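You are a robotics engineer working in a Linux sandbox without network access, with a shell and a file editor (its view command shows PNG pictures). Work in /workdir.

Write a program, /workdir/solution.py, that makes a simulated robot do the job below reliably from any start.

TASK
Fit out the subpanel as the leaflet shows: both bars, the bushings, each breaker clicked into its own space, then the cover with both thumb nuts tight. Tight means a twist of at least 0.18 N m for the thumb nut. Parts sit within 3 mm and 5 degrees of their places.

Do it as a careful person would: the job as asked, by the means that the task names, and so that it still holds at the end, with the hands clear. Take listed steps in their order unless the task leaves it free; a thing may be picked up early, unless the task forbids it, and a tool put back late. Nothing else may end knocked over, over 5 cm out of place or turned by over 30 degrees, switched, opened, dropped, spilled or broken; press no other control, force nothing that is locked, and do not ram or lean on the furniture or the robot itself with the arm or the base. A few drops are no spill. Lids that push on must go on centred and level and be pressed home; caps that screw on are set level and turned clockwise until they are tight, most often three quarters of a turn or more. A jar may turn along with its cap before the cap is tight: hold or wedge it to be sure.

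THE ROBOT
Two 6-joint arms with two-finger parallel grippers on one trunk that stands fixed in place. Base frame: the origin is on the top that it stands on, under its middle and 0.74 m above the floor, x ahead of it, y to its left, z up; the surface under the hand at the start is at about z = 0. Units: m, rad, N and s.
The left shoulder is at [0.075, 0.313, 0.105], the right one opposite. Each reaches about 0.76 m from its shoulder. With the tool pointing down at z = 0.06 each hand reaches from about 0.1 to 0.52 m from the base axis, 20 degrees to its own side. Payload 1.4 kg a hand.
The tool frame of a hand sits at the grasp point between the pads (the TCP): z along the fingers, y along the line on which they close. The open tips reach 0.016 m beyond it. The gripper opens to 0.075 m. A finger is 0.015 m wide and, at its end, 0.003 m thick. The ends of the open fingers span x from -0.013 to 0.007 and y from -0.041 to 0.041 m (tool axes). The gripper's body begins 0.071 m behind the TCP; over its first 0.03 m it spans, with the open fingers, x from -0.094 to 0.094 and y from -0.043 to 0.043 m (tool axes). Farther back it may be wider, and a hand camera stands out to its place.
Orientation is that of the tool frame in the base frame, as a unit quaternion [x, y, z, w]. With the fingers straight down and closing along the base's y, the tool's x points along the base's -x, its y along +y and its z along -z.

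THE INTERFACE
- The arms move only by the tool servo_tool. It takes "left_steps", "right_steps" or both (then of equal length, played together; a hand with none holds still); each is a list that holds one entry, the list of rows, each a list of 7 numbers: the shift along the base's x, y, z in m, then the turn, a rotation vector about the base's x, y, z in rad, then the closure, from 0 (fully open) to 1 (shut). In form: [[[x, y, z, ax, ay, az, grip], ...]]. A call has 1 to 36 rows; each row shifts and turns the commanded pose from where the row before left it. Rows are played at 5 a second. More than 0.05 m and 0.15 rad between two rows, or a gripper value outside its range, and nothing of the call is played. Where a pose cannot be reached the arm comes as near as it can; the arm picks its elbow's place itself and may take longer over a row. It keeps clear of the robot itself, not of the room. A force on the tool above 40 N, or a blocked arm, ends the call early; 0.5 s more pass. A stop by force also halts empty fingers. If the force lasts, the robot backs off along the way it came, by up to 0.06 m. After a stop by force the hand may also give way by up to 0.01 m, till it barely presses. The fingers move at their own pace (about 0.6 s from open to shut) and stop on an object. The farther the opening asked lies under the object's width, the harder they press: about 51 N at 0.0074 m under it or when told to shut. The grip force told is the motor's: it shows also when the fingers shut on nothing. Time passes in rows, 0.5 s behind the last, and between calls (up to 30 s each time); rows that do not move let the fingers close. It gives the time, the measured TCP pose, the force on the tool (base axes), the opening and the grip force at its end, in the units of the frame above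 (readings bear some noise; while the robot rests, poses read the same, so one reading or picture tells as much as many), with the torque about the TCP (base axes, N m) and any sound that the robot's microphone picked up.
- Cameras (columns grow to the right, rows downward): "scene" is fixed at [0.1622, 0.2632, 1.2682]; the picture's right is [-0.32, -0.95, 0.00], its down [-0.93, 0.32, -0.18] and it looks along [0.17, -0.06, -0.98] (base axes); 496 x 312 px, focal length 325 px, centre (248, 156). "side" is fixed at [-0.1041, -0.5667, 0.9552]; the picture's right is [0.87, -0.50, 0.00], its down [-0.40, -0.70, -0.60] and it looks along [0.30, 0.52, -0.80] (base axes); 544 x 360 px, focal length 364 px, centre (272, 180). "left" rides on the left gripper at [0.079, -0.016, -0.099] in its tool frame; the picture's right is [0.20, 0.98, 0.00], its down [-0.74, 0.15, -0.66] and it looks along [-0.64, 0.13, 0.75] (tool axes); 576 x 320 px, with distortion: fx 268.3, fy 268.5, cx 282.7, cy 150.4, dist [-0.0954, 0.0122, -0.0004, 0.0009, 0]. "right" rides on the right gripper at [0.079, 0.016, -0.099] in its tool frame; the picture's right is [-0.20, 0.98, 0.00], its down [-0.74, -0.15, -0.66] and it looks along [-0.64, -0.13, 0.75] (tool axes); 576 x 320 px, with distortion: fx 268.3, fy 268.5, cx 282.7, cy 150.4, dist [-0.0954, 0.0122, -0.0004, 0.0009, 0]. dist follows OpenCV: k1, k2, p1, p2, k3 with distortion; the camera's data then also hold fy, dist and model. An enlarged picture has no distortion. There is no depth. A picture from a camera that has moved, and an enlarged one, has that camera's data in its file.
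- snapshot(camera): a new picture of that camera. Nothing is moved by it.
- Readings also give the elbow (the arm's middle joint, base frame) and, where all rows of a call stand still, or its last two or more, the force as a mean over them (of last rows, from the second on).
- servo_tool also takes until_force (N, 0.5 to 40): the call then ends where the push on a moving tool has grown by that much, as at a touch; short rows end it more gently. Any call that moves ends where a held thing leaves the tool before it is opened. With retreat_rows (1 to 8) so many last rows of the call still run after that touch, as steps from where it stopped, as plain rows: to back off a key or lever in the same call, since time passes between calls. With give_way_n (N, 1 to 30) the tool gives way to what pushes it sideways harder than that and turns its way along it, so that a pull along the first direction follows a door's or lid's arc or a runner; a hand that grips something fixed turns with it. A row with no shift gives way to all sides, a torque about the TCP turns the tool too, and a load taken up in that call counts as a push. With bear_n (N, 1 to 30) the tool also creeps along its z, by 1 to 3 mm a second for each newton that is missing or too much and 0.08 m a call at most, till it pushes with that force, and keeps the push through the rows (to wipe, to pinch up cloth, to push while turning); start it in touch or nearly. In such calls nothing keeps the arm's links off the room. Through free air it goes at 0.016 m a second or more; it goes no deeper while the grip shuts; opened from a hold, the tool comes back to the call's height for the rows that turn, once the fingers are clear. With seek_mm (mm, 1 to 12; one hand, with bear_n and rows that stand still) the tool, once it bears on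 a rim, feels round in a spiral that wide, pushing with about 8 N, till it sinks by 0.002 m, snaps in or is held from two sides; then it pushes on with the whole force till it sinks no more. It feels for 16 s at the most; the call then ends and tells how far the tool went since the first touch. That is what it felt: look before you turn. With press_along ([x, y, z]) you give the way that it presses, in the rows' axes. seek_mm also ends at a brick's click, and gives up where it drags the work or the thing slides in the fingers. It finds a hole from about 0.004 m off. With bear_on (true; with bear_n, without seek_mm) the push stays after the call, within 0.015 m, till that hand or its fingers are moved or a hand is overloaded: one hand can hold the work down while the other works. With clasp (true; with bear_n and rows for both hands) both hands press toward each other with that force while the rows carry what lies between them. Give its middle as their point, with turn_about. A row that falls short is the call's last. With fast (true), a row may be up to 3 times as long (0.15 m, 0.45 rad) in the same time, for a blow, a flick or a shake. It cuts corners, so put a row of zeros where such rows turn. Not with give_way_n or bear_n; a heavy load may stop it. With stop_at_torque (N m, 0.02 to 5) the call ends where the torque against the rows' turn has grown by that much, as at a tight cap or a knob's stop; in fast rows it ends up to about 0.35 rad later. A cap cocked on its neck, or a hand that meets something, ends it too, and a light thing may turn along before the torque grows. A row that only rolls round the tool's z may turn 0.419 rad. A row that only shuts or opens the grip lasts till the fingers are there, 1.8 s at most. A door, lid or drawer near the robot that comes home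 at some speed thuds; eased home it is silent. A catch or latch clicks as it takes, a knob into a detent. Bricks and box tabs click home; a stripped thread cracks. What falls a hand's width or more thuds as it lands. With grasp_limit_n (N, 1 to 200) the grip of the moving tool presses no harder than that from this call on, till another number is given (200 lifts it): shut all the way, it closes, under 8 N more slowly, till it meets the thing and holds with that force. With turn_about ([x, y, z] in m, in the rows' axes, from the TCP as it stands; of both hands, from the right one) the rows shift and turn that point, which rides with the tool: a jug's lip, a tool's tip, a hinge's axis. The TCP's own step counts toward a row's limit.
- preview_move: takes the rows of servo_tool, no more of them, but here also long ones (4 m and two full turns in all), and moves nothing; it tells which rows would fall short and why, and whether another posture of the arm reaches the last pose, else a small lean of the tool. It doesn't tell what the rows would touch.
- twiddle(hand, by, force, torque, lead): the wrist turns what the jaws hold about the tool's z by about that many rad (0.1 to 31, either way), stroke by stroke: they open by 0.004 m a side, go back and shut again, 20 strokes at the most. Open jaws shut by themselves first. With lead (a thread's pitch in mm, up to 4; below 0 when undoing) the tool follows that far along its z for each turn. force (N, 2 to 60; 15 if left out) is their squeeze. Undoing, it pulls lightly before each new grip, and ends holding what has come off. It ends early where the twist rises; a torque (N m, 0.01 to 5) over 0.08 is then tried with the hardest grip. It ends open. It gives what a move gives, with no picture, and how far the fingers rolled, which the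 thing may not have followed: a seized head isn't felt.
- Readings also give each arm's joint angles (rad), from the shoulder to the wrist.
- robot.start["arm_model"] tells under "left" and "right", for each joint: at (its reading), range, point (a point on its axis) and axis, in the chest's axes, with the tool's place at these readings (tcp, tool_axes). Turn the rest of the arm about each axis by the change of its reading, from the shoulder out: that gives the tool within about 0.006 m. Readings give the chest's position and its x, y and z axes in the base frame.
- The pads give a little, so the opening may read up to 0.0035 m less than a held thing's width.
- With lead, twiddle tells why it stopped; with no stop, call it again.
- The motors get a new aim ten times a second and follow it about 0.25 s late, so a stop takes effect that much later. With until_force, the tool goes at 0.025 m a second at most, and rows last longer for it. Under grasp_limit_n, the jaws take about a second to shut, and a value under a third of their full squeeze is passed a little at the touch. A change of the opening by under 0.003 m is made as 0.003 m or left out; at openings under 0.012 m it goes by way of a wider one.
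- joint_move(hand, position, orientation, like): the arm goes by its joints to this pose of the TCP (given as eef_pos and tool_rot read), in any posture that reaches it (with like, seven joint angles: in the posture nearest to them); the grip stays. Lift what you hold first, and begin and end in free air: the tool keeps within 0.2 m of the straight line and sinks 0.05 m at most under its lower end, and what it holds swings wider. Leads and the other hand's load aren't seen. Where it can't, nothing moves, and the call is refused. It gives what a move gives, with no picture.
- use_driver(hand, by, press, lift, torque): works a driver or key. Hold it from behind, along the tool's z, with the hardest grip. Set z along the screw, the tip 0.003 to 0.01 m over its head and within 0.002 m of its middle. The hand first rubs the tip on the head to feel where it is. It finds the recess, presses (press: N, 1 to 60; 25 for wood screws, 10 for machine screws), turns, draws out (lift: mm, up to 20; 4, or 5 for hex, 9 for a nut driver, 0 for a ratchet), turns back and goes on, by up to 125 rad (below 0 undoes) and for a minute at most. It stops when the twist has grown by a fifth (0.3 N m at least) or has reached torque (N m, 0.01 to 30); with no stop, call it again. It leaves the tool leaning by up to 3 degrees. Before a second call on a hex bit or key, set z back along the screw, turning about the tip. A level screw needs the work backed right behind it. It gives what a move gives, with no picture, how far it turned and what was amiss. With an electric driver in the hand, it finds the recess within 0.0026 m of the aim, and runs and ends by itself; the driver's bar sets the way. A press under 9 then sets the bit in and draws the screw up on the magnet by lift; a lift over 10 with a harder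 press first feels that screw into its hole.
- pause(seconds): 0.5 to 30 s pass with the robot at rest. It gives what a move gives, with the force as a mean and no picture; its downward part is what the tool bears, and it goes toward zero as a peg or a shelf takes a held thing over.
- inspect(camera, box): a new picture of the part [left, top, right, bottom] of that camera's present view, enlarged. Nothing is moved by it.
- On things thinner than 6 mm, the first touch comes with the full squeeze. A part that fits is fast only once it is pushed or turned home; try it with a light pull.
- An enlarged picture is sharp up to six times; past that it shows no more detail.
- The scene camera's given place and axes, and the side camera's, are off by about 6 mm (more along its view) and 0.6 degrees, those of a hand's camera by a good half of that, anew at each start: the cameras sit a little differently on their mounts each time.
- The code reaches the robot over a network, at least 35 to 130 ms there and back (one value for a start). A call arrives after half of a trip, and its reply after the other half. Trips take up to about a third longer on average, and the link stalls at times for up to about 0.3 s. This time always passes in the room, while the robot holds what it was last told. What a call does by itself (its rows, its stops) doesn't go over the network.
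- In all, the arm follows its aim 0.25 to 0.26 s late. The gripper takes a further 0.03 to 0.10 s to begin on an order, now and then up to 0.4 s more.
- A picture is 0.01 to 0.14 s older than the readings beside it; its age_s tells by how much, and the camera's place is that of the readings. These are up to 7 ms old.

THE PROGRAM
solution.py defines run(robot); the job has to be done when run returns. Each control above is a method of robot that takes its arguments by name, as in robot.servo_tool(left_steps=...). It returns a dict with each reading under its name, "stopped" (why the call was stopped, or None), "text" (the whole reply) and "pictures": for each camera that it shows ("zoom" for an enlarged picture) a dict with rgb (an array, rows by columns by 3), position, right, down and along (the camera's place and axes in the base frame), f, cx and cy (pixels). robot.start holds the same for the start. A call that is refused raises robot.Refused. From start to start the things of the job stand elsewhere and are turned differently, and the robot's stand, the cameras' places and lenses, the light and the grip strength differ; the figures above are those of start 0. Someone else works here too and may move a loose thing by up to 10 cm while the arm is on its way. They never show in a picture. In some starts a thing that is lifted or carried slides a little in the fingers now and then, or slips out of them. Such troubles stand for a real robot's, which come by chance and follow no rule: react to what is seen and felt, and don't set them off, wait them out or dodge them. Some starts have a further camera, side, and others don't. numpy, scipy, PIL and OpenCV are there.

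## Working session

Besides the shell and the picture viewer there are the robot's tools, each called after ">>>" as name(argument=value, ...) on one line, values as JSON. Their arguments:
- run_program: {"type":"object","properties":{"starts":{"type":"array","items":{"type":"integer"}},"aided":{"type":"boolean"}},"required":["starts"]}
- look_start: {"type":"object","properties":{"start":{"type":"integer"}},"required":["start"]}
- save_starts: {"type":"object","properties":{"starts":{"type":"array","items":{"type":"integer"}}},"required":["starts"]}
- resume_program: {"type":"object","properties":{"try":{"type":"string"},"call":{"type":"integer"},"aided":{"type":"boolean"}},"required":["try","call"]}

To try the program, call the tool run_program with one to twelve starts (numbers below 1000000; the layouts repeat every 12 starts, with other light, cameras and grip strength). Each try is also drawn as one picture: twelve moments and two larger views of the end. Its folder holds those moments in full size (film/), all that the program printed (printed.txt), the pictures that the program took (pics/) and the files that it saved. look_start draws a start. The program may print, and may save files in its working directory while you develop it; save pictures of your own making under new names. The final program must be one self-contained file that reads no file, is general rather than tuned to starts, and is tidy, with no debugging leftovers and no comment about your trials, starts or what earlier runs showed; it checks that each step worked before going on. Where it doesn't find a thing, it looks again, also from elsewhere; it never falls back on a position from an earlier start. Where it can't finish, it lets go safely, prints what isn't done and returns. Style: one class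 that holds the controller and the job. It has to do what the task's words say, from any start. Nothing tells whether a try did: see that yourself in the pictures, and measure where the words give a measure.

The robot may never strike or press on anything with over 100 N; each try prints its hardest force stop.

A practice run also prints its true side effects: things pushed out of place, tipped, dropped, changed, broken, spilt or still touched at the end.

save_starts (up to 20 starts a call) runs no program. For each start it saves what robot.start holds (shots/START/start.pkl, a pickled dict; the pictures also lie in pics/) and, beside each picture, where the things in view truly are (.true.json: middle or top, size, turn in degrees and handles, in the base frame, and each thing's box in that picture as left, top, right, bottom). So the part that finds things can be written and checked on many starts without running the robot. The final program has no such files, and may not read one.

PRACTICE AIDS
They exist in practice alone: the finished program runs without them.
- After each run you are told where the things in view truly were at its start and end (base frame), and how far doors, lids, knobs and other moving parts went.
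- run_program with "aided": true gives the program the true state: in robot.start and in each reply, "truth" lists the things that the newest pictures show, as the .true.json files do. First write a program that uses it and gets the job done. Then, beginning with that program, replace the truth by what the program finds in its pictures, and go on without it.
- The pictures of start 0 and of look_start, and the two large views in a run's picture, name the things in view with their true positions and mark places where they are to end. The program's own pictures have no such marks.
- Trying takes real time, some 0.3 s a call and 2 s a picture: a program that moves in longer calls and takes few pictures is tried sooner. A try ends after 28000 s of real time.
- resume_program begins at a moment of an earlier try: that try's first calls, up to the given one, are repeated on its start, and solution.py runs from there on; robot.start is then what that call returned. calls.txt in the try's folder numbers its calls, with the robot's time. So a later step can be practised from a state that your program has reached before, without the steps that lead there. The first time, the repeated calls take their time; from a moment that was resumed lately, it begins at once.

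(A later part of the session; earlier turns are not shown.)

```bash
cd /workdir; cat src/h_job.py
```

```text
    # ------------------------------------------------------------ getting to know the room

    def look(self, source, first=()):
        v = self.picture(source)
        self.check(v, first)
        if source is self.scene or self.lacking(STOCK):
            self.search(v)
        return v

    def lacking(self, names):
        """Whether a thing was lost from its place, or one of these kinds is still to be found."""
        return any(t.lost for t in self.things) or any(self.missing(name) for name in names if name != "carton")

    def survey(self, names):
        """Look over the table from above until these kinds are found, with the arms out of the way if need be."""
        for swing in (None, 1.9, 0.6, 2.45, -0.3):
            for a in self.arms if swing is not None else ():
                if not a.held:
                    self.travel(a, self.parking(a, swing), alone=True)
            self.look(self.scene)
            if not self.lacking(names) or swing == 1.9 and self.box is not None and not self.busy:
                break

    def viewpoints(self, a, point):
        """Postures with plenty of room, from which a hand's camera sees a point well."""
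        azimuth, rng = np.arctan2(*(point - a.base[:3, 3])[1::-1]), np.random.default_rng(1)
        Q = rng.uniform([azimuth - 0.9, -0.5, 0.9, 0.2, -0.8, -1.9], [azimuth + 0.9, 0.9, 2.2, 1.36, 0.8, 1.9], (30000, 6))
        x, y, z = apply(inv(forward(a.base, Q) @ a.lens), point[None])[:, 0].T
        Q = Q[(z > 0.2) & (z < 0.38) & (np.abs(x / z) < 0.35) & (np.abs(y / z + 0.15) < 0.15) & (np.abs(Q[:, 0]) < 2.4)][:200]
        if not len(Q):
            return Q
        room, lowest = self.room(a, Q, OPEN, beside=self.parking(self.other(a)), most=0.05)
        return Q[(room > 0.04) & (lowest > 0.12)]

    def calibrate(self, a, count):
        """Look at the box from very different postures, to learn where the hand and its camera truly are."""
        Q, used = self.viewpoints(a, apply(self.box.T, self.box.kind.shape.centre)), []
        for n in range(count):
            far = np.min([norm((Q - q) * [1, 1.5, 1.5, 1.5, 1.5, 0.7], axis=1) for q in used], 0) if used else np.zeros(len(Q))
            used.append(Q[(far - 0.2 * np.abs(Q - self.posture(a)).max(1)).argmax()])
            self.travel(a, used[-1])
            self.look(a) if n > 1 else self.check(self.picture(a))

    def look_over(self, point):
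        """Look at a point on the table with the nearer free hand's camera."""
        for a in sorted(self.arms, key=lambda a: abs(norm(point - a.base[:3, 3]) - 0.38) + 0.1 * (norm(a.q - self.parking(a)) < 0.3)):
            Q = self.viewpoints(a, point)
            if len(Q) and not a.held:
                steep = (forward(a.base, Q) @ a.lens)[:, 2, 2]
                self.travel(a, Q[(steep + 0.15 * np.abs(Q - self.posture(a)).max(1)).argmin()])
                return self.look(a)

    def follow_hints(self, names):
        """Take a close look where things of these kinds may be, as long as they are missing."""
        for hint in sorted(self.hints, key=lambda h: -h.score)[:8]:
            if hint.kind.name in names and hint.kind.name not in BYSTANDERS and self.missing(hint.kind.name) and not hint.visited:
                hint.visited = True
                self.look_over(hint.T[:3, 3])

    def sweep(self, name):
        """Go over the table with the hands' cameras, from where a thing was last seen, until one of a kind is found."""
        start = next((t.T[:3, 3] for t in self.things if t.lost and t.kind.name == name), self.box.T[:3, 3]) * [1, 1, 0]
        points = [p for p in grid(1600, 170) + start if -0.15 < p[0] < 0.72 and abs(p[1] - self.box.T[1, 3]) < 0.75]
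        for point in sorted(points, key=lambda p: norm(p - start)):
            if not self.at_hand(name):
                self.look_over(point)
        hints = [hint for hint in self.hints if hint.kind.name == name and hint.close]
        if hints and not self.at_hand(name):
            self.hints.remove(hints[0])
            self.adopt(None, hints[0])

    def at_hand(self, name):
        """The things of a kind that are not yet fitted, and whose places are known."""
        return [t for t in self.things if t.kind.name == name and not t.lost and t.parent is not self.box]

    # ------------------------------------------------------------ taking and putting down

    def hover(self, a, T, opening=None):
        self.travel(a, self.nearest(a, shifted(T, HOVER * UP)), opening, onward=[self.nearest(a, T)])

    def rise(self, a, height=HOVER):
        self.settle(a, forward(a.base, self.nearest(a, shifted(self.tool(a), height * UP))), 5 * MM, speed=0.08)

    def corners_of(self, thing, grow=0.0):
        s = thing.kind.shape
        return apply(self.place_of(thing), s.corners + grow * np.sign(s.corners - s.centre))

    def as_planned(self, thing, planned):
        """Whether a thing lies about as a plan has it."""
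        if thing.lost or thing not in self.things:
            raise RuntimeError(f"the {thing.kind.name} is not where it was")
        return max(np.divide(distance(thing.T, planned), (0.012, 10))) < 1

    def take(self, a, thing, g):
        """Pick a thing up by a grasp, unless a close look shows that it lies otherwise. Tells whether it did."""
        k, planned = thing.kind, thing.T
        self.banned.append((a, thing.T @ g.G))
        self.hover(a, thing.T @ g.G, g.opening)
        self.fade(thing.slot, 1, spread(1, 1, 0, 0, 0, 1.5))
        self.look(a, [thing])
        if self.as_planned(thing, planned) and k.name != "cover":
            self.observe(self.picture(a, self.corners_of(thing, 0.004)), thing)
        if not self.as_planned(thing, planned):
            self.banned.pop()
            return False
        T = thing.T @ g.G
        if not np.isfinite(self.strain(a, thing, [thing.T], [g], slack=1.0)).all():
            return False
        for more in (16 * MM, 10 * MM, 5 * MM):
            wider = NS(G=g.G, opening=min(g.opening + more, OPEN))
            if not g.odd and k.name != "cover" and self.room(a, self.nearest(a, T)[None], wider.opening, thing)[0][0] > 3 * MM:
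                a.opening = wider.opening
                break
        self.settle(a, shifted(T, 0.022 * UP), 2.5 * MM, 2, until_force=22)
        self.settle(a, shifted(T, 0.006 * UP), 1.5 * MM, 2, until_force=20)
        self.settle(a, T, 1.0 * MM, 2)
        self.set_fingers(a, 0.0)
        if not g.width - 0.005 < a.gap < g.opening - 0.006:
            self.let_go(a, g)
            raise RuntimeError(f"the fingers did not close on the {k.name}")
        self.hand_over(thing, a, self.tool(a) @ inv(g.G), spread(*[0.1] * 6))
        self.loosen(thing, spread(2, 1, 2, 8, 8, 8) if g.odd else spread(1.3, 0.2, 1.6, 0.5, 0.8, 0.5))
        thing.grasp = g
        self.banned.pop()
        self.rise(a, 0.03)
        self.look_at_load(a)
        return True

    def holds(self, a):
        """Whether the fingers still have their thing between them."""
        if a.held and a.gap < a.held.grasp.width - 0.005:
            a.held.lost = True
            self.hand_over(a.held, None, self.place_of(a.held), spread(*[5] * 6))
        return a.held is not None

    def look_at_load(self, a, v=None):
        """See how the thing in a hand sits; it may have slid in the fingers, which only a close picture can settle."""
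        thing, close, before = a.held, v is None, a.held.T
        if not self.holds(a):
            raise RuntimeError(f"the {thing.kind.name} has left the fingers")
        v = self.picture(a, self.corners_of(thing, 0.008)) if close else v
        self.loosen(thing, spread(0.4, 0.05, 0.4, 0.1, 0.5, 0.1))
        H, place, s = self.sensitivity(v, thing), self.place_of(thing), thing.kind.shape
        L = np.kron(np.eye(2), self.tool(a)[:3, :3]) @ lever(apply(thing.T, s.centre) - [0, 0, 0.01])
        still, slid = (track(v, thing.kind, place, H @ self.P @ H.T + spread(*[0.2] * 6) + L @ doubt @ L.T)
                       for doubt in (0 * SLIDE, SLIDE))
        if slid.match > still.match + 0.1 and slid.count > 0.5 * still.count:
            if not close:
                return self.look_at_load(a)
            self.hand_over(thing, a, slid.T, spread(*[0.2] * 6))
            self.loosen(thing, spread(1.5, 0.2, 1.5, 0.5, 3, 0.5))
        self.observe(v, thing)
        if distance(thing.T, before)[1] > 25:
            raise RuntimeError(f"the {thing.kind.name} sits otherwise in the fingers")

    def let_go(self, a, grasp):
        self.set_fingers(a, grasp.opening)
        self.rise(a)

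    def carry_to(self, a, place):
        return place @ inv(a.held.T)

    def put_down(self, a, place):
        """Set the thing in a hand down on the table."""
        thing = a.held
        self.banned.append((a, self.carry_to(a, place)))
        self.hover(a, self.carry_to(a, place))
        self.look(a)
        self.look_at_load(a)
        T, skin = self.carry_to(a, place), apply(place, thing.kind.skin)
        if (clearance(self.obstacles(thing), skin[None], np.zeros(len(skin)), 0.01)[0] < 3 * MM
                or not np.isfinite(self.strain(a, thing, [place], [NS(G=inv(thing.T), opening=thing.grasp.opening)], slack=3.0)).all()):
            raise RuntimeError(f"there is no room to put the {thing.kind.name} down")
        self.settle(a, shifted(T, 0.010 * UP), 2.0 * MM, 2)
        self.settle(a, shifted(T, 0.003 * UP), 1.2 * MM, 2)
        self.glide(a, shifted(T, -1.0 * MM * UP), 0.02)
        self.banned.pop()
        self.hand_over(thing, None, settled(thing.kind, self.place_of(thing)), spread(1.5, 1.5, 0.1, 0.1, 0.1, 2))
        self.let_go(a, thing.grasp)

    def fetch(self, name, seats):
        """Get a thing of a kind into a hand, held so that it can go into one of its seats (box frame)."""
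        for _ in range(10):
            goals, held = [self.box.T @ seat for seat in seats], [a.held for a in self.arms if a.held]
            plans = [self.plan(t, goals, self.banned) for t in held or self.at_hand(name)]
            carry = min(filter(None, plans), key=lambda c: c.cost, default=None)
            if carry is None:
                self.banned.clear()
                raise RuntimeError(f"no way was found to fetch a {name}")
            if held or self.take(carry.arm, carry.thing, carry.grasp):
                if carry.final:
                    return carry.arm, inv(self.box.T) @ carry.place
                self.put_down(carry.arm, carry.place)
        raise RuntimeError(f"the {name} did not get into a fitting grasp")

    # ------------------------------------------------------------ fitting things into the box

    def held_at(self, a, seat, height, aside=(0, 0)):
        """The tool pose that holds a thing some height over its seat, and aside from it (mm)."""
        return self.box.T @ mm(*aside, height) @ seat @ inv(a.held.T)

    def misfit(self, thing, seat):
        """How far a thing is from a seat: shift (mm, box axes) and turn (degrees)."""
        T = inv(self.box.T) @ self.place_of(thing)
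        return (T[:3, 3] - seat[:3, 3]) / MM, np.degrees(rotvec(T @ inv(seat)))

    def sight(self, a):
        """See the box and the thing in the hand in one picture."""
        v = self.picture(a)
        self.observe(v, self.box)
        self.look_at_load(a, v)

    def line_up(self, a, seat, entry):
        """Bring the thing in a hand to just over where it starts to enter its seat, clear of a neighbour."""
        aside = np.array([0, -5 if a.held.kind.cap else 0])
        lowest = self.held_at(a, seat, self.held_short(a.held.kind, a.held.grasp) / MM)
        self.banned.append((a, lowest))
        self.travel(a, self.nearest(a, self.held_at(a, seat, entry + 25, aside)), onward=[self.nearest(a, lowest)])
        self.banned.pop()
        self.sight(a)
        self.settle(a, self.held_at(a, seat, entry + 7, aside / 2), 2 * MM, 2, until_force=20)
        self.settle(a, self.held_at(a, seat, entry + 3.5), 1.2 * MM, 2)

    def feel_height(self, a, error):
        """Learn from a touch that the thing in a hand is so much (mm) higher than was thought."""
        H = np.zeros((1, len(self.x)))
        H[0, a.held.slot][:3] = self.tool(a)[2, :3]
        self.loosen(a.held, spread(1, 0, 1, 0, 0, 0))
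        self.sight(a)
        self.learn(H, np.array([error * MM]), H @ self.P @ H.T + (0.7 * MM) ** 2)

    def enter(self, a, seat, entry, height):
        """Lower the thing in a hand to a height (mm) over its seat; where it catches at the entry, try a little aside."""
        for aside in NUDGES:
            self.sight(a)
            self.settle(a, self.held_at(a, seat, entry + 2.7, aside), 0.6 * MM, 4)
            for force in (8, 10):
                self.glide(a, self.held_at(a, seat, height - 1, aside), 0.015, until_force=force)
                reached = self.misfit(a.held, seat)[0][2]
                if reached < height + 2:
                    return
            if reached < entry - 6:
                return
            if a.held.kind.family in ("bar", "nut") and aside is NUDGES[0]:
                self.feel_height(a, entry - reached)
            self.settle(a, self.held_at(a, seat, entry + 3), 1.5 * MM, 3)
        raise RuntimeError(f"the {a.held.kind.name} does not go in")

    def press(self, a, force):
        """Press straight down up to a force or a snap, and ease off again. Tells whether it snapped."""
        for _ in range(12):
            stopped = self.play(a, [shifted(a.read, -2.5 * MM * UP)])
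            if stopped or self.snapped or a.force[2] > force:
                break
        for _ in range(3):
            if a.force[2] > 5:
                self.play(a, [shifted(a.read, a.force[2] / 3.2 * MM * UP)])
        return self.snapped

    def sits(self, a, thing, seat):
        """See whether a thing that was let go sits in its seat."""
        v = self.picture(a)
        self.observe(v, self.box)
        seen = self.observe(v, thing).seen
        shift, angles = self.misfit(thing, seat)
        return bool(seen) and norm(shift) < 2.2 and norm(angles[:2 if thing.kind.name == "nut" else 3]) < 3.5

    def push_home(self, a, thing, seat):
        """Press a bushing down with the tips of the shut fingers."""
        tips = pose(self.place_of(thing)[:3, 3], self.tool(a)[:3, :3]) @ mm(1, 0, -16)
        tips = shifted(tips, (26 + 6) * MM * UP)
        self.set_fingers(a, 0.0)
        self.settle(a, tips, 1.5 * MM, 3)
        self.glide(a, shifted(tips, -(7 + self.misfit(thing, seat)[0][2]) * MM * UP), 0.015, until_force=15)
        self.press(a, 15)
        self.rise(a)
        self.hand_over(thing, self.box, self.box.T @ seat, spread(0.7, 0.7, 4, 3, 3, 1))

    def install(self, a, seat):
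        """Fit the thing in a hand into its seat, let go of it and check it."""
        thing, k = a.held, a.held.kind
        entry, short = ENTRY[k.family], self.held_short(k, thing.grasp) / MM
        self.line_up(a, seat, entry)
        self.snapped = False
        self.enter(a, seat, entry, short + (k.name == "nut"))
        if not short and k.name != "nut" and not self.press(a, 33 if k.cap else 15) and k.cap:
            self.rise(a, 0.02)
            raise RuntimeError(f"the {k.name} did not click in")
        self.hand_over(thing, self.box, self.box.T @ mm(z=short / 2) @ seat, spread(0.7, 0.7, 1.5 + short / 2, 1.5, 1.5, 1))
        self.let_go(a, thing.grasp)
        done = self.sits(a, thing, seat)
        if not done and k.name == "bushing" and norm(self.misfit(thing, seat)[0][:2]) < 3:
            self.push_home(a, thing, seat)
            done = self.sits(a, thing, seat)
        if not done and not k.cap:
            self.hand_over(thing, None, self.place_of(thing), spread(*[2] * 6))
            raise RuntimeError(f"the {k.name} does not sit right")

    # ------------------------------------------------------------ screwing

    def stroke(self, nut, seat, grasp):
        """The arm that can turn a nut farthest at a time, the nut's pose in mid-stroke and half the stroke (degrees)."""
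        places = seat @ rz(np.arange(0, 540, 6))
        costs = np.array([self.strain(a, nut, self.box.T @ places, [grasp])[:, 0] for a in self.arms])
        for half in range(13, 2, -1):
            sums = np.lib.stride_tricks.sliding_window_view(costs, 2 * half + 1, axis=1).sum(2)
            if np.isfinite(sums.min()):
                n, i = np.unravel_index(sums.argmin(), sums.shape)
                return self.arms[n], places[i + half], 6 * half
        raise RuntimeError("there is no room to turn the nut")

    def roll(self, a, centre, grasp, to, step, **options):
        """Turn a grasp about a nut's axis to some angle, in steps (degrees). Tells why it was stopped, if it was."""
        now = np.degrees(rotvec(inv(self.box.T @ centre) @ self.tool(a) @ inv(grasp.G))[2])
        tools = self.box.T @ centre @ rz(np.linspace(now, to, int(abs(to - now) / step) + 2)) @ grasp.G
        origin, *poses = [self.reading_at(a, T) for T in tools]
        return self.play(a, poses, origin, **options)

    def screw(self, seat):
        """Run the nut on a post down with a light grip, and tighten it with the hardest one."""
        nut = min((t for t in self.things if t.kind.name == "nut"), key=lambda t: norm(self.misfit(t, seat)[0]))
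        grasp = min(nut.kind.grasps, key=lambda g: g.fitting)
        a, centre, half = self.stroke(nut, seat, grasp)
        self.hover(a, self.box.T @ centre @ rz(half) @ grasp.G, grasp.opening)
        self.observe(self.picture(a), self.box)
        T = self.box.T @ centre @ rz(half) @ grasp.G
        self.settle(a, shifted(T, 0.022 * UP), 1.5 * MM, 3)
        self.settle(a, shifted(T, 0.003 * UP), 1.5 * MM, 2, until_force=15)
        turned, firm, hard = 0, 0, False
        while firm < 2 and turned < 10 * 360:
            self.settle(a, T, 1.5 * MM, 2)
            self.set_fingers(a, 0.0 if hard else grasp.width - 0.004)
            if hard:
                stopped = self.roll(a, centre, grasp, max(half - 64, -half), 2, stop_at_torque=0.32 if turned < 8 * 360 else 0.24)
            else:
                stopped = self.roll(a, centre, grasp, -half, 13, stop_at_torque=0.12, fast=True)
            firm = firm + 1 if hard and stopped and "torque" in stopped else 0
            turned += 60 if hard or stopped else 2 * half
            hard = bool(stopped) or turned > 6 * 360 and not hard
            self.set_fingers(a, grasp.opening)
            self.roll(a, centre, grasp, half, 13, fast=True)
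        self.hand_over(nut, self.box, self.box.T @ mm(z=1) @ seat, spread(0.5, 0.5, 3, 1, 1, 1))
        self.rise(a)
        if firm < 2 or not self.sits(a, nut, seat):
            raise RuntimeError("the nut is not tight")

    # ------------------------------------------------------------ the job

    def recover(self):
        """Get the hands up and clear after a step has gone wrong."""
        for a in self.arms:
            if a.astray:
                self.aim_anew(a)
            if not self.holds(a) and a.opening < 0.01:
                self.set_fingers(a, 0.02)
            if self.room(a, self.posture(a)[None], a.gap)[0][0] < 0.005:
                self.glide(a, forward(a.base, self.nearest(a, shifted(self.tool(a), 0.03 * UP))))

    def persist(self, what, work, *arguments):
        """Try a piece of work until it is done. Tells whether it was."""
        self.banned = []
        for attempt in range(10):
            try:
                if attempt:
                    self.recover()
                work(*arguments)
                return True
            except (RuntimeError, np.linalg.LinAlgError, self.robot.Refused) as trouble:
                print(f"{what}: {str(trouble)[:110]}")
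        return False

    def prepare(self):
        self.survey(STOCK)
        if self.box is None:
            raise RuntimeError("the box was not found")
        near = min(self.arms, key=lambda a: abs(a.base[1, 3] - self.box.T[1, 3]))
        self.calibrate(self.other(near), 6)
        self.calibrate(near, 8)
        self.busy = True
        if self.lacking(STOCK):
            self.survey(STOCK)
            self.follow_hints(STOCK)

    def fit_out(self, name, seats):
        self.survey([name])
        self.follow_hints([name])
        if not self.at_hand(name):
            self.sweep(name)
        self.things = [t for t in self.things if not t.lost]
        self.install(*self.fetch(name, seats))

    def withdraw(self):
        """Put down what the hands still hold, and swing the arms clear."""
        for a in self.arms:
            if a.held:
                spots, _ = self.free_spots(a.held)
                places = [shifted(rz(yaw) @ rest, spot) for rest in a.held.kind.rests for spot in spots for yaw in range(0, 360, 30)]
                held = NS(G=inv(a.held.T), opening=a.held.grasp.opening)
                self.put_down(a, places[self.strain(a, a.held, places, [held]).argmin()])
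        for a in self.arms:
            self.travel(a, self.parking(a), alone=True)

    def work(self):
        tasks = [("finding the things", self.prepare)]
        for name, seats in steps():
            tasks.append((f"fitting the {name}", self.fit_out, name, seats))
            if name == "nut":
                tasks.append(("tightening the nut", self.screw, mm(z=-THREAD) @ seats[0]))
        while tasks and self.persist(*tasks[0]):
            tasks.pop(0)
        self.persist("withdrawing", self.withdraw)
        print("Not done: " + ", ".join(task[0] for task in tasks) if tasks else "The subpanel is fitted out.")


ENTRY = {"bar": 10, "bushing": RIM - NOTCH_SEAT, "breaker": 11, "cover": POST_TOP - RIM, "nut": POST_TOP - RIM - 2 - THREAD}
NUDGES = [[0, 0], [0, 0], [1.2, 0], [-1.2, 0], [0, -1.2], [0, 1.2], [1.7, 1.7], [-1.7, -1.7], [1.7, -1.7], [-1.7, 1.7]]
SLIDE = spread(3, 0.1, 3, 0.3, 7, 0.3)


def steps():
    """The leaflet's steps: the kind of thing and the poses (box frame) in any of which it sits right."""
    def either_way(T):
        return [T @ rz(90), T @ rz(-90)]
    found = [("neutral bar", either_way(mm(BAR_X, BAR_Y, BAR_SEAT))), ("ground bar", either_way(mm(BAR_X, -BAR_Y, BAR_SEAT)))]
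    found += [("bushing", either_way(mm(WALL_X, y, NOTCH_SEAT))) for y in NOTCHES]
    left = 4 * PITCH
    for colour in BREAKERS:
        width = PITCH * (2 if colour == "orange" else 1)
        found.append((colour + " breaker", [mm(RAIL_X, left - width / 2, RAIL_TOP)]))
        left -= width
    return found + [("cover", [mm(z=RIM)])] + [("nut", [mm(POST_X, y, RIM + 2 + THREAD) @ rz(yaw) for yaw in range(0, 360, 45)])
                                                for y in (POST_Y, -POST_Y)]


def run(robot):
    Fitter(robot).work()
```

```bash
cd /workdir; cat src/d_find.py
```

```text
# ---------------------------------------------------------------- finding things on the table

# Logarithms of brightness, red / green and blue / green against the wood: mean, then spread.
TONES = [("wood", (0.0, 0.0, 0.0), (0.05, 0.015, 0.033)), ("wood", (-0.15, 0.02, -0.04), (0.13, 0.022, 0.045)),
         ("dark", (-0.70, -0.02, 0.08), (0.20, 0.04, 0.07)), ("grey", (-0.06, -0.05, 0.10), (0.17, 0.025, 0.04)),
         ("white", (0.17, -0.04, 0.08), (0.10, 0.03, 0.05)), ("red", (-0.70, 0.70, 0.0), (0.25, 0.20, 0.10)),
         ("orange", (-0.25, 0.32, -0.50), (0.20, 0.08, 0.16)), ("yellow", (0.0, 0.03, -0.72), (0.22, 0.06, 0.20)),
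         ("blue", (-0.35, -0.32, 0.46), (0.22, 0.12, 0.14)), ("brass", (-0.32, 0.15, -0.50), (0.22, 0.05, 0.15)),
         ("brown", (-0.22, 0.11, -0.21), (0.20, 0.035, 0.06))]
ALIKE = [("grey", "white"), ("yellow", "brass")]


def bare_wood(v, tone):
    """The tone that the bare table has across a picture."""
    small = tone[2::4, 2::4]
    uv = np.stack(np.meshgrid(np.arange(small.shape[1]), np.arange(small.shape[0])), -1) * 4.0 + 2
    place = on_level(v, uv, 0.0)
    table = (v.blind[2::4, 2::4] == 0) & (np.abs(place[..., 0] - 0.3) < 0.36) & (np.abs(place[..., 1]) < 0.95)
    if table.sum() < 100:
        table[:] = True
    warmth = small[..., 1] - small[..., 2]
    light = table & (small[..., 0] > np.percentile(small[table][:, 0], 80) - 0.4)
    near = light & (warmth >= np.percentile(warmth[light], 50))
    wood = np.zeros_like(small) + np.median(small[near], 0)
    span = float(np.sqrt(table.sum()))
    for blur, width in ((span / 4, 2.0), (span / 7, 1.5), (span / 12, 1.2), (span / 20, 1.0)):
        off = (small - wood) / width
        near = (v.blind[2::4, 2::4] == 0) & (np.abs(off) < [0.15, 0.04, 0.08]).all(-1) & (off[..., 2] - off[..., 1] < 0.06 / width)
        near = near.astype(np.float32) * np.where(table, 1, 0.3).astype(np.float32)
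        wood += (cv2.GaussianBlur((small - wood) * near[..., None], (0, 0), blur)
                 / (cv2.GaussianBlur(near, (0, 0), blur)[..., None] + 0.05))
    return cv2.resize(wood, tone.shape[1::-1])


def read_colours(v):
    """For each colour and pixel, how strongly the pixel speaks for it (1) or against it (-1)."""
    logs = np.log(cv2.GaussianBlur(v.rgb.astype(np.float32), (0, 0), 0.8) + 4)
    tone = np.dstack([logs[..., 1], logs[..., 0] - logs[..., 1], logs[..., 2] - logs[..., 1]])
    tone -= bare_wood(v, tone)
    like = np.zeros((len(COLOURS),) + tone.shape[:2], np.float32)
    for colour, mean, width in TONES:
        far = sum(((tone[..., k] - mean[k]) / width[k]) ** 2 for k in range(3))
        like[COLOURS.index(colour)] += (1 + far / 8) ** -5.5 / np.prod(width) ** 0.5
    like /= like.sum(0) + 1e-9
    for pair in ALIKE:
        both = [COLOURS.index(c) for c in pair]
        like[both] = like[both].sum(0)
    like[COLOURS.index("any")] = 1 - like[0]
    v.odds = (like - like[0]) * (v.blind == 0)
    v.odds[0] = -v.odds[COLOURS.index("any")]
    change = (cv2.Sobel(v.grey, cv2.CV_32F, 1, 0) ** 2 + cv2.Sobel(v.grey, cv2.CV_32F, 0, 1) ** 2).sum(2) / 64
    v.sharp = change / (change + 100)


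def blot(v, bodies, grow=0):
    """Take convex bodies out of a picture."""
    mask = np.zeros_like(v.blind)
    for body in bodies:
        paint(mask, v, body)
    mask = cv2.dilate(mask, np.ones((2 * grow + 1,) * 2, np.uint8))
    v.blind |= mask
    for maps in [v.odds] * (v.odds is not None) + list(v.strokes.values()):
        maps[:, mask > 0] = 0


def solids_of(thing):
    return [apply(thing.T, solid) for solid in thing.kind.shape.solids]


def facing_spots(v, s, T, most=150):
    """Places, colours and shares of the points on a shape's near faces."""
    rays = apply(inv(T), v.T[:3, 3]) - s.spot
    area = s.area * (rays * s.facing).sum(1) / norm(rays, axis=1)
    i = np.flatnonzero(area > 0.05 * s.area)
    i = i[np.argsort((i * 0.618034) % 1)[:most]]
    return apply(T, s.spot[i]), s.tint[i], area[i] / area[i].sum()


def around(v, k, T):
    """Points on the table just outside a thing's outline."""
    outline = cv2.convexHull(pixels(v, apply(T, k.shape.corners)).astype(np.float32))[:, 0]
    outline = np.vstack([outline, outline[:1]])
    length = np.r_[0, np.cumsum(norm(np.diff(outline, axis=0), axis=1))]
    at = np.linspace(0, length[-1], 40, endpoint=False)
    points = on_level(v, np.c_[np.interp(at, length, outline[:, 0]), np.interp(at, length, outline[:, 1])], 0.0)
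    along = np.roll(points, -1, 0) - np.roll(points, 1, 0)
    out = np.cross(along, UP) / (norm(along, axis=1)[:, None] + 1e-9)
    return points + out * np.sign(((points - points.mean(0)) * out).sum()) * (3 * MM + 0.06 * k.size)


def colour_scores(v, k, T, shifts):
    points, tint, share = facing_spots(v, k.shape, T)
    return (lookup(v.odds, tint, pixels(v, points + shifts[:, None])) @ share
            + 0.4 * lookup(v.odds, 0, pixels(v, around(v, k, T) + shifts[:, None])).mean(1))


def judge(v, k, T, others=()):
    """How well a thing explains the picture, by colour and edges, and how much of it shows."""
    s, eye = k.shape, apply(inv(T), v.T[:3, 3])
    area = s.area * ((eye - s.spot) * s.facing).sum(1) / norm(eye - s.spot, axis=1)
    front = np.flatnonzero(area > 0)
    front = front[~hidden(s.hulls, eye, s.spot[front])]
    i = in_sight(v, s, T, s.spot, area > 0, others)
    found = NS(kind=k, T=T, shown=area[i].sum() / max(area[front].sum(), 1e-9), colour=0.0, cap=0.0, edges=0.0, score=0.0)
    if len(i) >= 8:
        odds = lookup(v.odds, s.tint[i], pixels(v, apply(T, s.spot[i])))
        cap = s.tint[i] == COLOURS.index(k.cap or ("dark" if k.name in ("nut", "neutral bar") else k.key))
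        found.colour = float(odds @ area[i] / area[i].sum())
        found.cap = float(odds[cap].mean()) if cap.any() else 0.0
        found.edges = fit(v, s, T, spread(*[0.2] * 6), (2,), others).match
        bare = lookup(v.odds, 0, pixels(v, around(v, k, T))).mean()
        found.score = 0.5 * found.colour + 0.2 * found.cap + 0.2 * bare + 1.5 * found.edges + 0.2 * min(found.shown, 0.7)
    return found


def toggle_vote(v, s, T, others=()):
    """Between 1 and -1: whether a picture shows a breaker's dark toggle where it should be, or on the opposite side."""
    light, levels = np.log(v.rgb.max(2) + 10.0)[None], []
    parts = [[hull for hull, solid in zip(s.hulls, s.solids) if round(solid[:, 2].max() / MM) == top] for top in (46, 60, 69)]
    for place, opposite in ((T, T @ rz(180)), (T @ rz(180), T)):
        facing = ((apply(inv(place), v.T[:3, 3]) - s.spot) * s.facing).sum(1) > 0
        points = apply(place, s.spot[in_sight(v, s, place, s.spot, facing & (s.spot[:, 2] > 61 * MM), others)])
        eye, beyond = apply(inv(opposite), v.T[:3, 3]), apply(inv(opposite), 2 * points - v.T[:3, 3])
        body, cap, toggle = (hidden(hulls, eye, beyond) for hulls in parts)
        points = points[~toggle & (cap | ~body)]
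        if len(points) < 3:
            return 0.0
        levels.append(np.median(lookup(light, 0, pixels(v, points))))
    contrast = levels[1] - levels[0]
    return float(np.sign(contrast) * np.clip(abs(contrast) / 0.4 - 0.6, 0, 1) * min(1, v.f / norm(v.T[:3, 3] - T[:3, 3]) / 2500))


def level_spread(k):
    """How far a thing on the table may be from a first guess; the cover can lie aslant on its stand."""
    return spread(8, 8, 6, 2.5, 2.5, 8) if k.name == "cover" else spread(6, 6, 0.5, 0.3, 0.3, 8)


def polish(v, k, T, reach, swing):
    """The best fit within some mm and degrees of a pose on the table."""
    s, shifts = k.shape, grid(reach, reach / 4)
    blur = max(1.5, round(reach / 10 * MM * v.f / norm(v.T[:3, 3] - T[:3, 3])))
    trials = [about(apply(T, s.centre), np.r_[0, 0, 0, 0, 0, rad(a)]) @ T for a in np.linspace(-swing, swing, 5)]
    scores = np.array([0.5 * colour_scores(v, k, t, shifts) + edge_scores(v, s, t, shifts, blur=blur) * blur / 1.5 for t in trials])
    a, b = np.unravel_index(scores.argmax(), scores.shape)
    return judge(v, k, fit(v, s, shifted(trials[a], shifts[b]), level_spread(k), (2 * blur + 2, blur + 2, 2)).T)


def search_at(v, k, seed, rests):
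    """The best ways for a thing to lie where its main colour shows at a pixel."""
    s, tries = k.shape, []
    reach = max(0.4 * k.size, norm(s.centre - s.corners, axis=1).max() - k.size / 2) / MM
    shifts, step = grid(reach, reach / (5 if reach < 25 else 8)), 10 if k.size < 0.1 else 6
    for r in rests:
        for yaw in k.yaws(r, step):
            T = rz(yaw) @ k.rests[r]
            T = shifted(T, on_level(v, seed, 0.0) * [1, 1, 0])
            points, tint, share = facing_spots(v, s, T)
            share = share * ((tint == COLOURS.index(k.key)) + 1e-6)
            middle = share @ points / share.sum()
            T = shifted(T, on_level(v, seed, middle[2]) - middle)
            scores = colour_scores(v, k, T, shifts)
            if k.key == "grey":
                scores += 2 * edge_scores(v, s, T, shifts)
            tries.append((scores.max(), shifted(T, shifts[scores.argmax()])))
    tries.sort(key=lambda t: -t[0])
    picked = []
    for score, T in tries:
        if score > max(0.2, 0.75 * tries[0][0]) and len(picked) < 5 and all(distance(T, o)[1] > 2.2 * step for o in picked):
            picked.append(T)
    return [polish(v, k, T, max(reach / 5, 3), step * 0.7) for T in picked]


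def seeds(v, k):
    """Pixels within the arms' reach where a thing's main colour and edges are densest, the best first."""
    size = k.size * v.f / norm(v.T[:3, 3] - on_level(v, np.array(v.blind.shape[::-1]) / 2, 0.0))
    shrink = max(1, int(size / 8))
    colour, sharp = (cv2.GaussianBlur(cv2.resize(m, None, fx=1 / shrink, fy=1 / shrink, interpolation=cv2.INTER_AREA),
                                      (0, 0), size / shrink / 3.5)
                     for m in (v.odds[COLOURS.index(k.key)].clip(0, 1), v.sharp * (v.blind == 0)))
    pale = k.key == "grey"
    dense = (colour + 0.1) * sharp if pale else colour
    rows, columns = np.nonzero((dense >= cv2.dilate(dense, np.ones((5, 5), np.uint8))) & (dense > (0.015 if pale else 0.15)))
    uv = ((np.c_[columns, rows] + 0.5) * shrink - 0.5)[np.argsort(-dense[rows, columns])]
    x, y, _ = on_level(v, uv, 0.0).T
    return uv[(x > -0.13) & (np.hypot(x - 0.06, np.abs(y) - 0.3) < 0.7 + 2 * k.size)], size


PLAUSIBLE, CERTAIN_NEAR, CERTAIN = 1.35, 1.62, 1.9


def plausible(found, cap=0.0):
    return found.score > PLAUSIBLE and found.shown > 0.35 and (found.kind.cap is None or found.cap > cap)


def find(v, kinds, most, every_rest, certain):
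    """Up to so many things of these kinds, which share their main colour, and the finds that score less than certain.

    Each certain one is taken out of the picture.
    """
    things, doubtful, tried = [], [], []
    while len(things) < most and len(tried) < 2 * most + 8:
        points, size = seeds(v, kinds[0])
        fresh = [p for p in points if all(norm(p - old) > size / 4 for old in tried)]
        if not fresh:
            break
        tried.append(fresh[0])
        (x, y), r = fresh[0].astype(int), int(size) + 1
        for k in kinds:
            window = v.odds[COLOURS.index(k.cap or "any"), max(0, y - r):y + r, max(0, x - r):x + r]
            if (window > 0.5).sum() > 0.02 * size ** 2:
                doubtful += filter(plausible, search_at(v, k, fresh[0], range(len(k.rests)) if every_rest else k.usual))
        doubtful.sort(key=lambda f: -f.score)
        if doubtful and doubtful[0].score > certain:
            things.append(doubtful.pop(0))
            blot(v, solids_of(things[-1]), 2)
            doubtful = list(filter(plausible, (judge(v, f.kind, f.T) for f in doubtful)))
    return things, doubtful


# The leaflet's title and drawings: from, to across the sheet, and from, to up its slope (mm).
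PRINT = np.array([(-72, 195, 270, 290), (112, 188, 195, 245), (12, 88, 188, 235), (-88, -12, 188, 235), (-200, -130, 178, 222),
                  (105, 195, 88, 135), (28, 100, 88, 140), (-85, -16, 100, 145), (-188, -112, 100, 145),
                  (55, 148, 12, 68), (-152, -50, 3, 71)])


def find_leaflet(v):
    """The leaflet, by the pattern of its print; as a list, which is empty if it is not there."""
    y, up = np.stack(np.meshgrid(np.arange(-200, 201, 20), np.arange(8, 297, 20))).reshape(2, -1, 1)
    paper = ~((y > PRINT[:, 0]) & (y < PRINT[:, 1]) & (up > PRINT[:, 2]) & (up < PRINT[:, 3])).any(1)
    sheet = np.c_[-96 + 0.4646 * up, y, 0.8855 * up] * MM
    light = np.pad([cv2.GaussianBlur(v.grey[..., 1], (0, 0), 5), v.blind == 0], ((0, 0), (1, 1), (1, 1)))

    def likeness(T, shifts):
        uv = pixels(v, apply(T, sheet) + shifts[:, None]) + 1
        seen = lookup(light, 1, uv)
        a, b = (seen * (x - (seen * x).sum(1)[:, None] / (seen.sum(1)[:, None] + 1)) for x in (lookup(light, 0, uv), paper))
        return (a * b).sum(1) / (norm(a, axis=1) * norm(b, axis=1) + 1) * np.sqrt(seen.mean(1))

    T, shifts = np.eye(4), grid(900, 20) + [0.65, 0, 0]
    for shifts, yaws in ((shifts[np.abs(shifts[:, 0] - 0.7) < 0.22], range(-35, 36, 7)), (grid(16, 4), range(-4, 5))):
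        scores = np.array([likeness(T @ rz(yaw), shifts) for yaw in yaws])
        i, j = np.unravel_index(scores.argmax(), scores.shape)
        T = shifted(T @ rz(yaws[i]), shifts[j])
    return [NS(kind=KINDS["leaflet"], T=T, score=2 + scores.max())] * int(scores.max() > 0.45)


def track(v, k, T, doubt, others=()):
    """The best fit of a thing that is expected at T, give or take a covariance."""
    s, rng, starts = k.shape, np.random.default_rng(0), [T]
    i = seen_edges(v, s, T, others)
    if len(i) < 12:
        return fit(v, s, T, doubt, (2,), others)
    i = i[::max(1, len(i) // 120)]
    centre, root = apply(T, s.centre), np.linalg.cholesky(doubt)
    uv, n = edge_normals(v, s, T, i)
    layer = np.round(np.arctan2(n[:, 1], n[:, 0]) * 8 / np.pi).astype(int) % 8
    rates = pixel_rates(v, apply(T, s.edge[i]), centre) @ root
    wander = np.sqrt((rates ** 2).sum((1, 2)).mean())
    if wander > 1.2:
        points, tint, share = facing_spots(v, s, T, 80)
        spots, spot_rates = pixels(v, points), pixel_rates(v, points, centre) @ root
        draws, width = 1.5 * rng.normal(size=(int(min(150 * wander, 3000)), 6)), 1.5
        for blur in [b for b in (6, 3) if b < wander / 2] + [1.5, 1.5]:
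            scores = lookup(strokes(v, blur), layer, uv + np.moveaxis(rates @ draws.T, -1, 0)).mean(1) * blur / 1.5
            if v.odds is not None:
                scores += 0.3 * lookup(v.odds, tint, spots + np.moveaxis(spot_rates @ draws.T, -1, 0)) @ share
            best = draws[np.argsort(0.001 * (draws ** 2).sum(1) - scores)[:20]]
            width *= 0.45
            draws = np.vstack([best, np.repeat(best, 25, 0) + width * rng.normal(size=(500, 6))])
        picked = [np.zeros(6)]
        for draw in best:
            if len(picked) < 3 and all(np.sqrt(((rates @ (draw - old)) ** 2).sum(1).mean()) > 2.5 for old in picked):
                picked.append(draw)
        starts = [about(centre, root @ draw) @ T for draw in picked]
    fits = [fit(v, s, start, 4 * doubt, (5, 3, 2) if wander > 1.2 else (3, 2), others, T) for start in starts]
    for f in fits:
        off = apart(s, f.T, T)
        f.surprise = off @ np.linalg.solve(doubt, off)
    return max(fits, key=lambda f: f.match - 0.002 * f.surprise)
```

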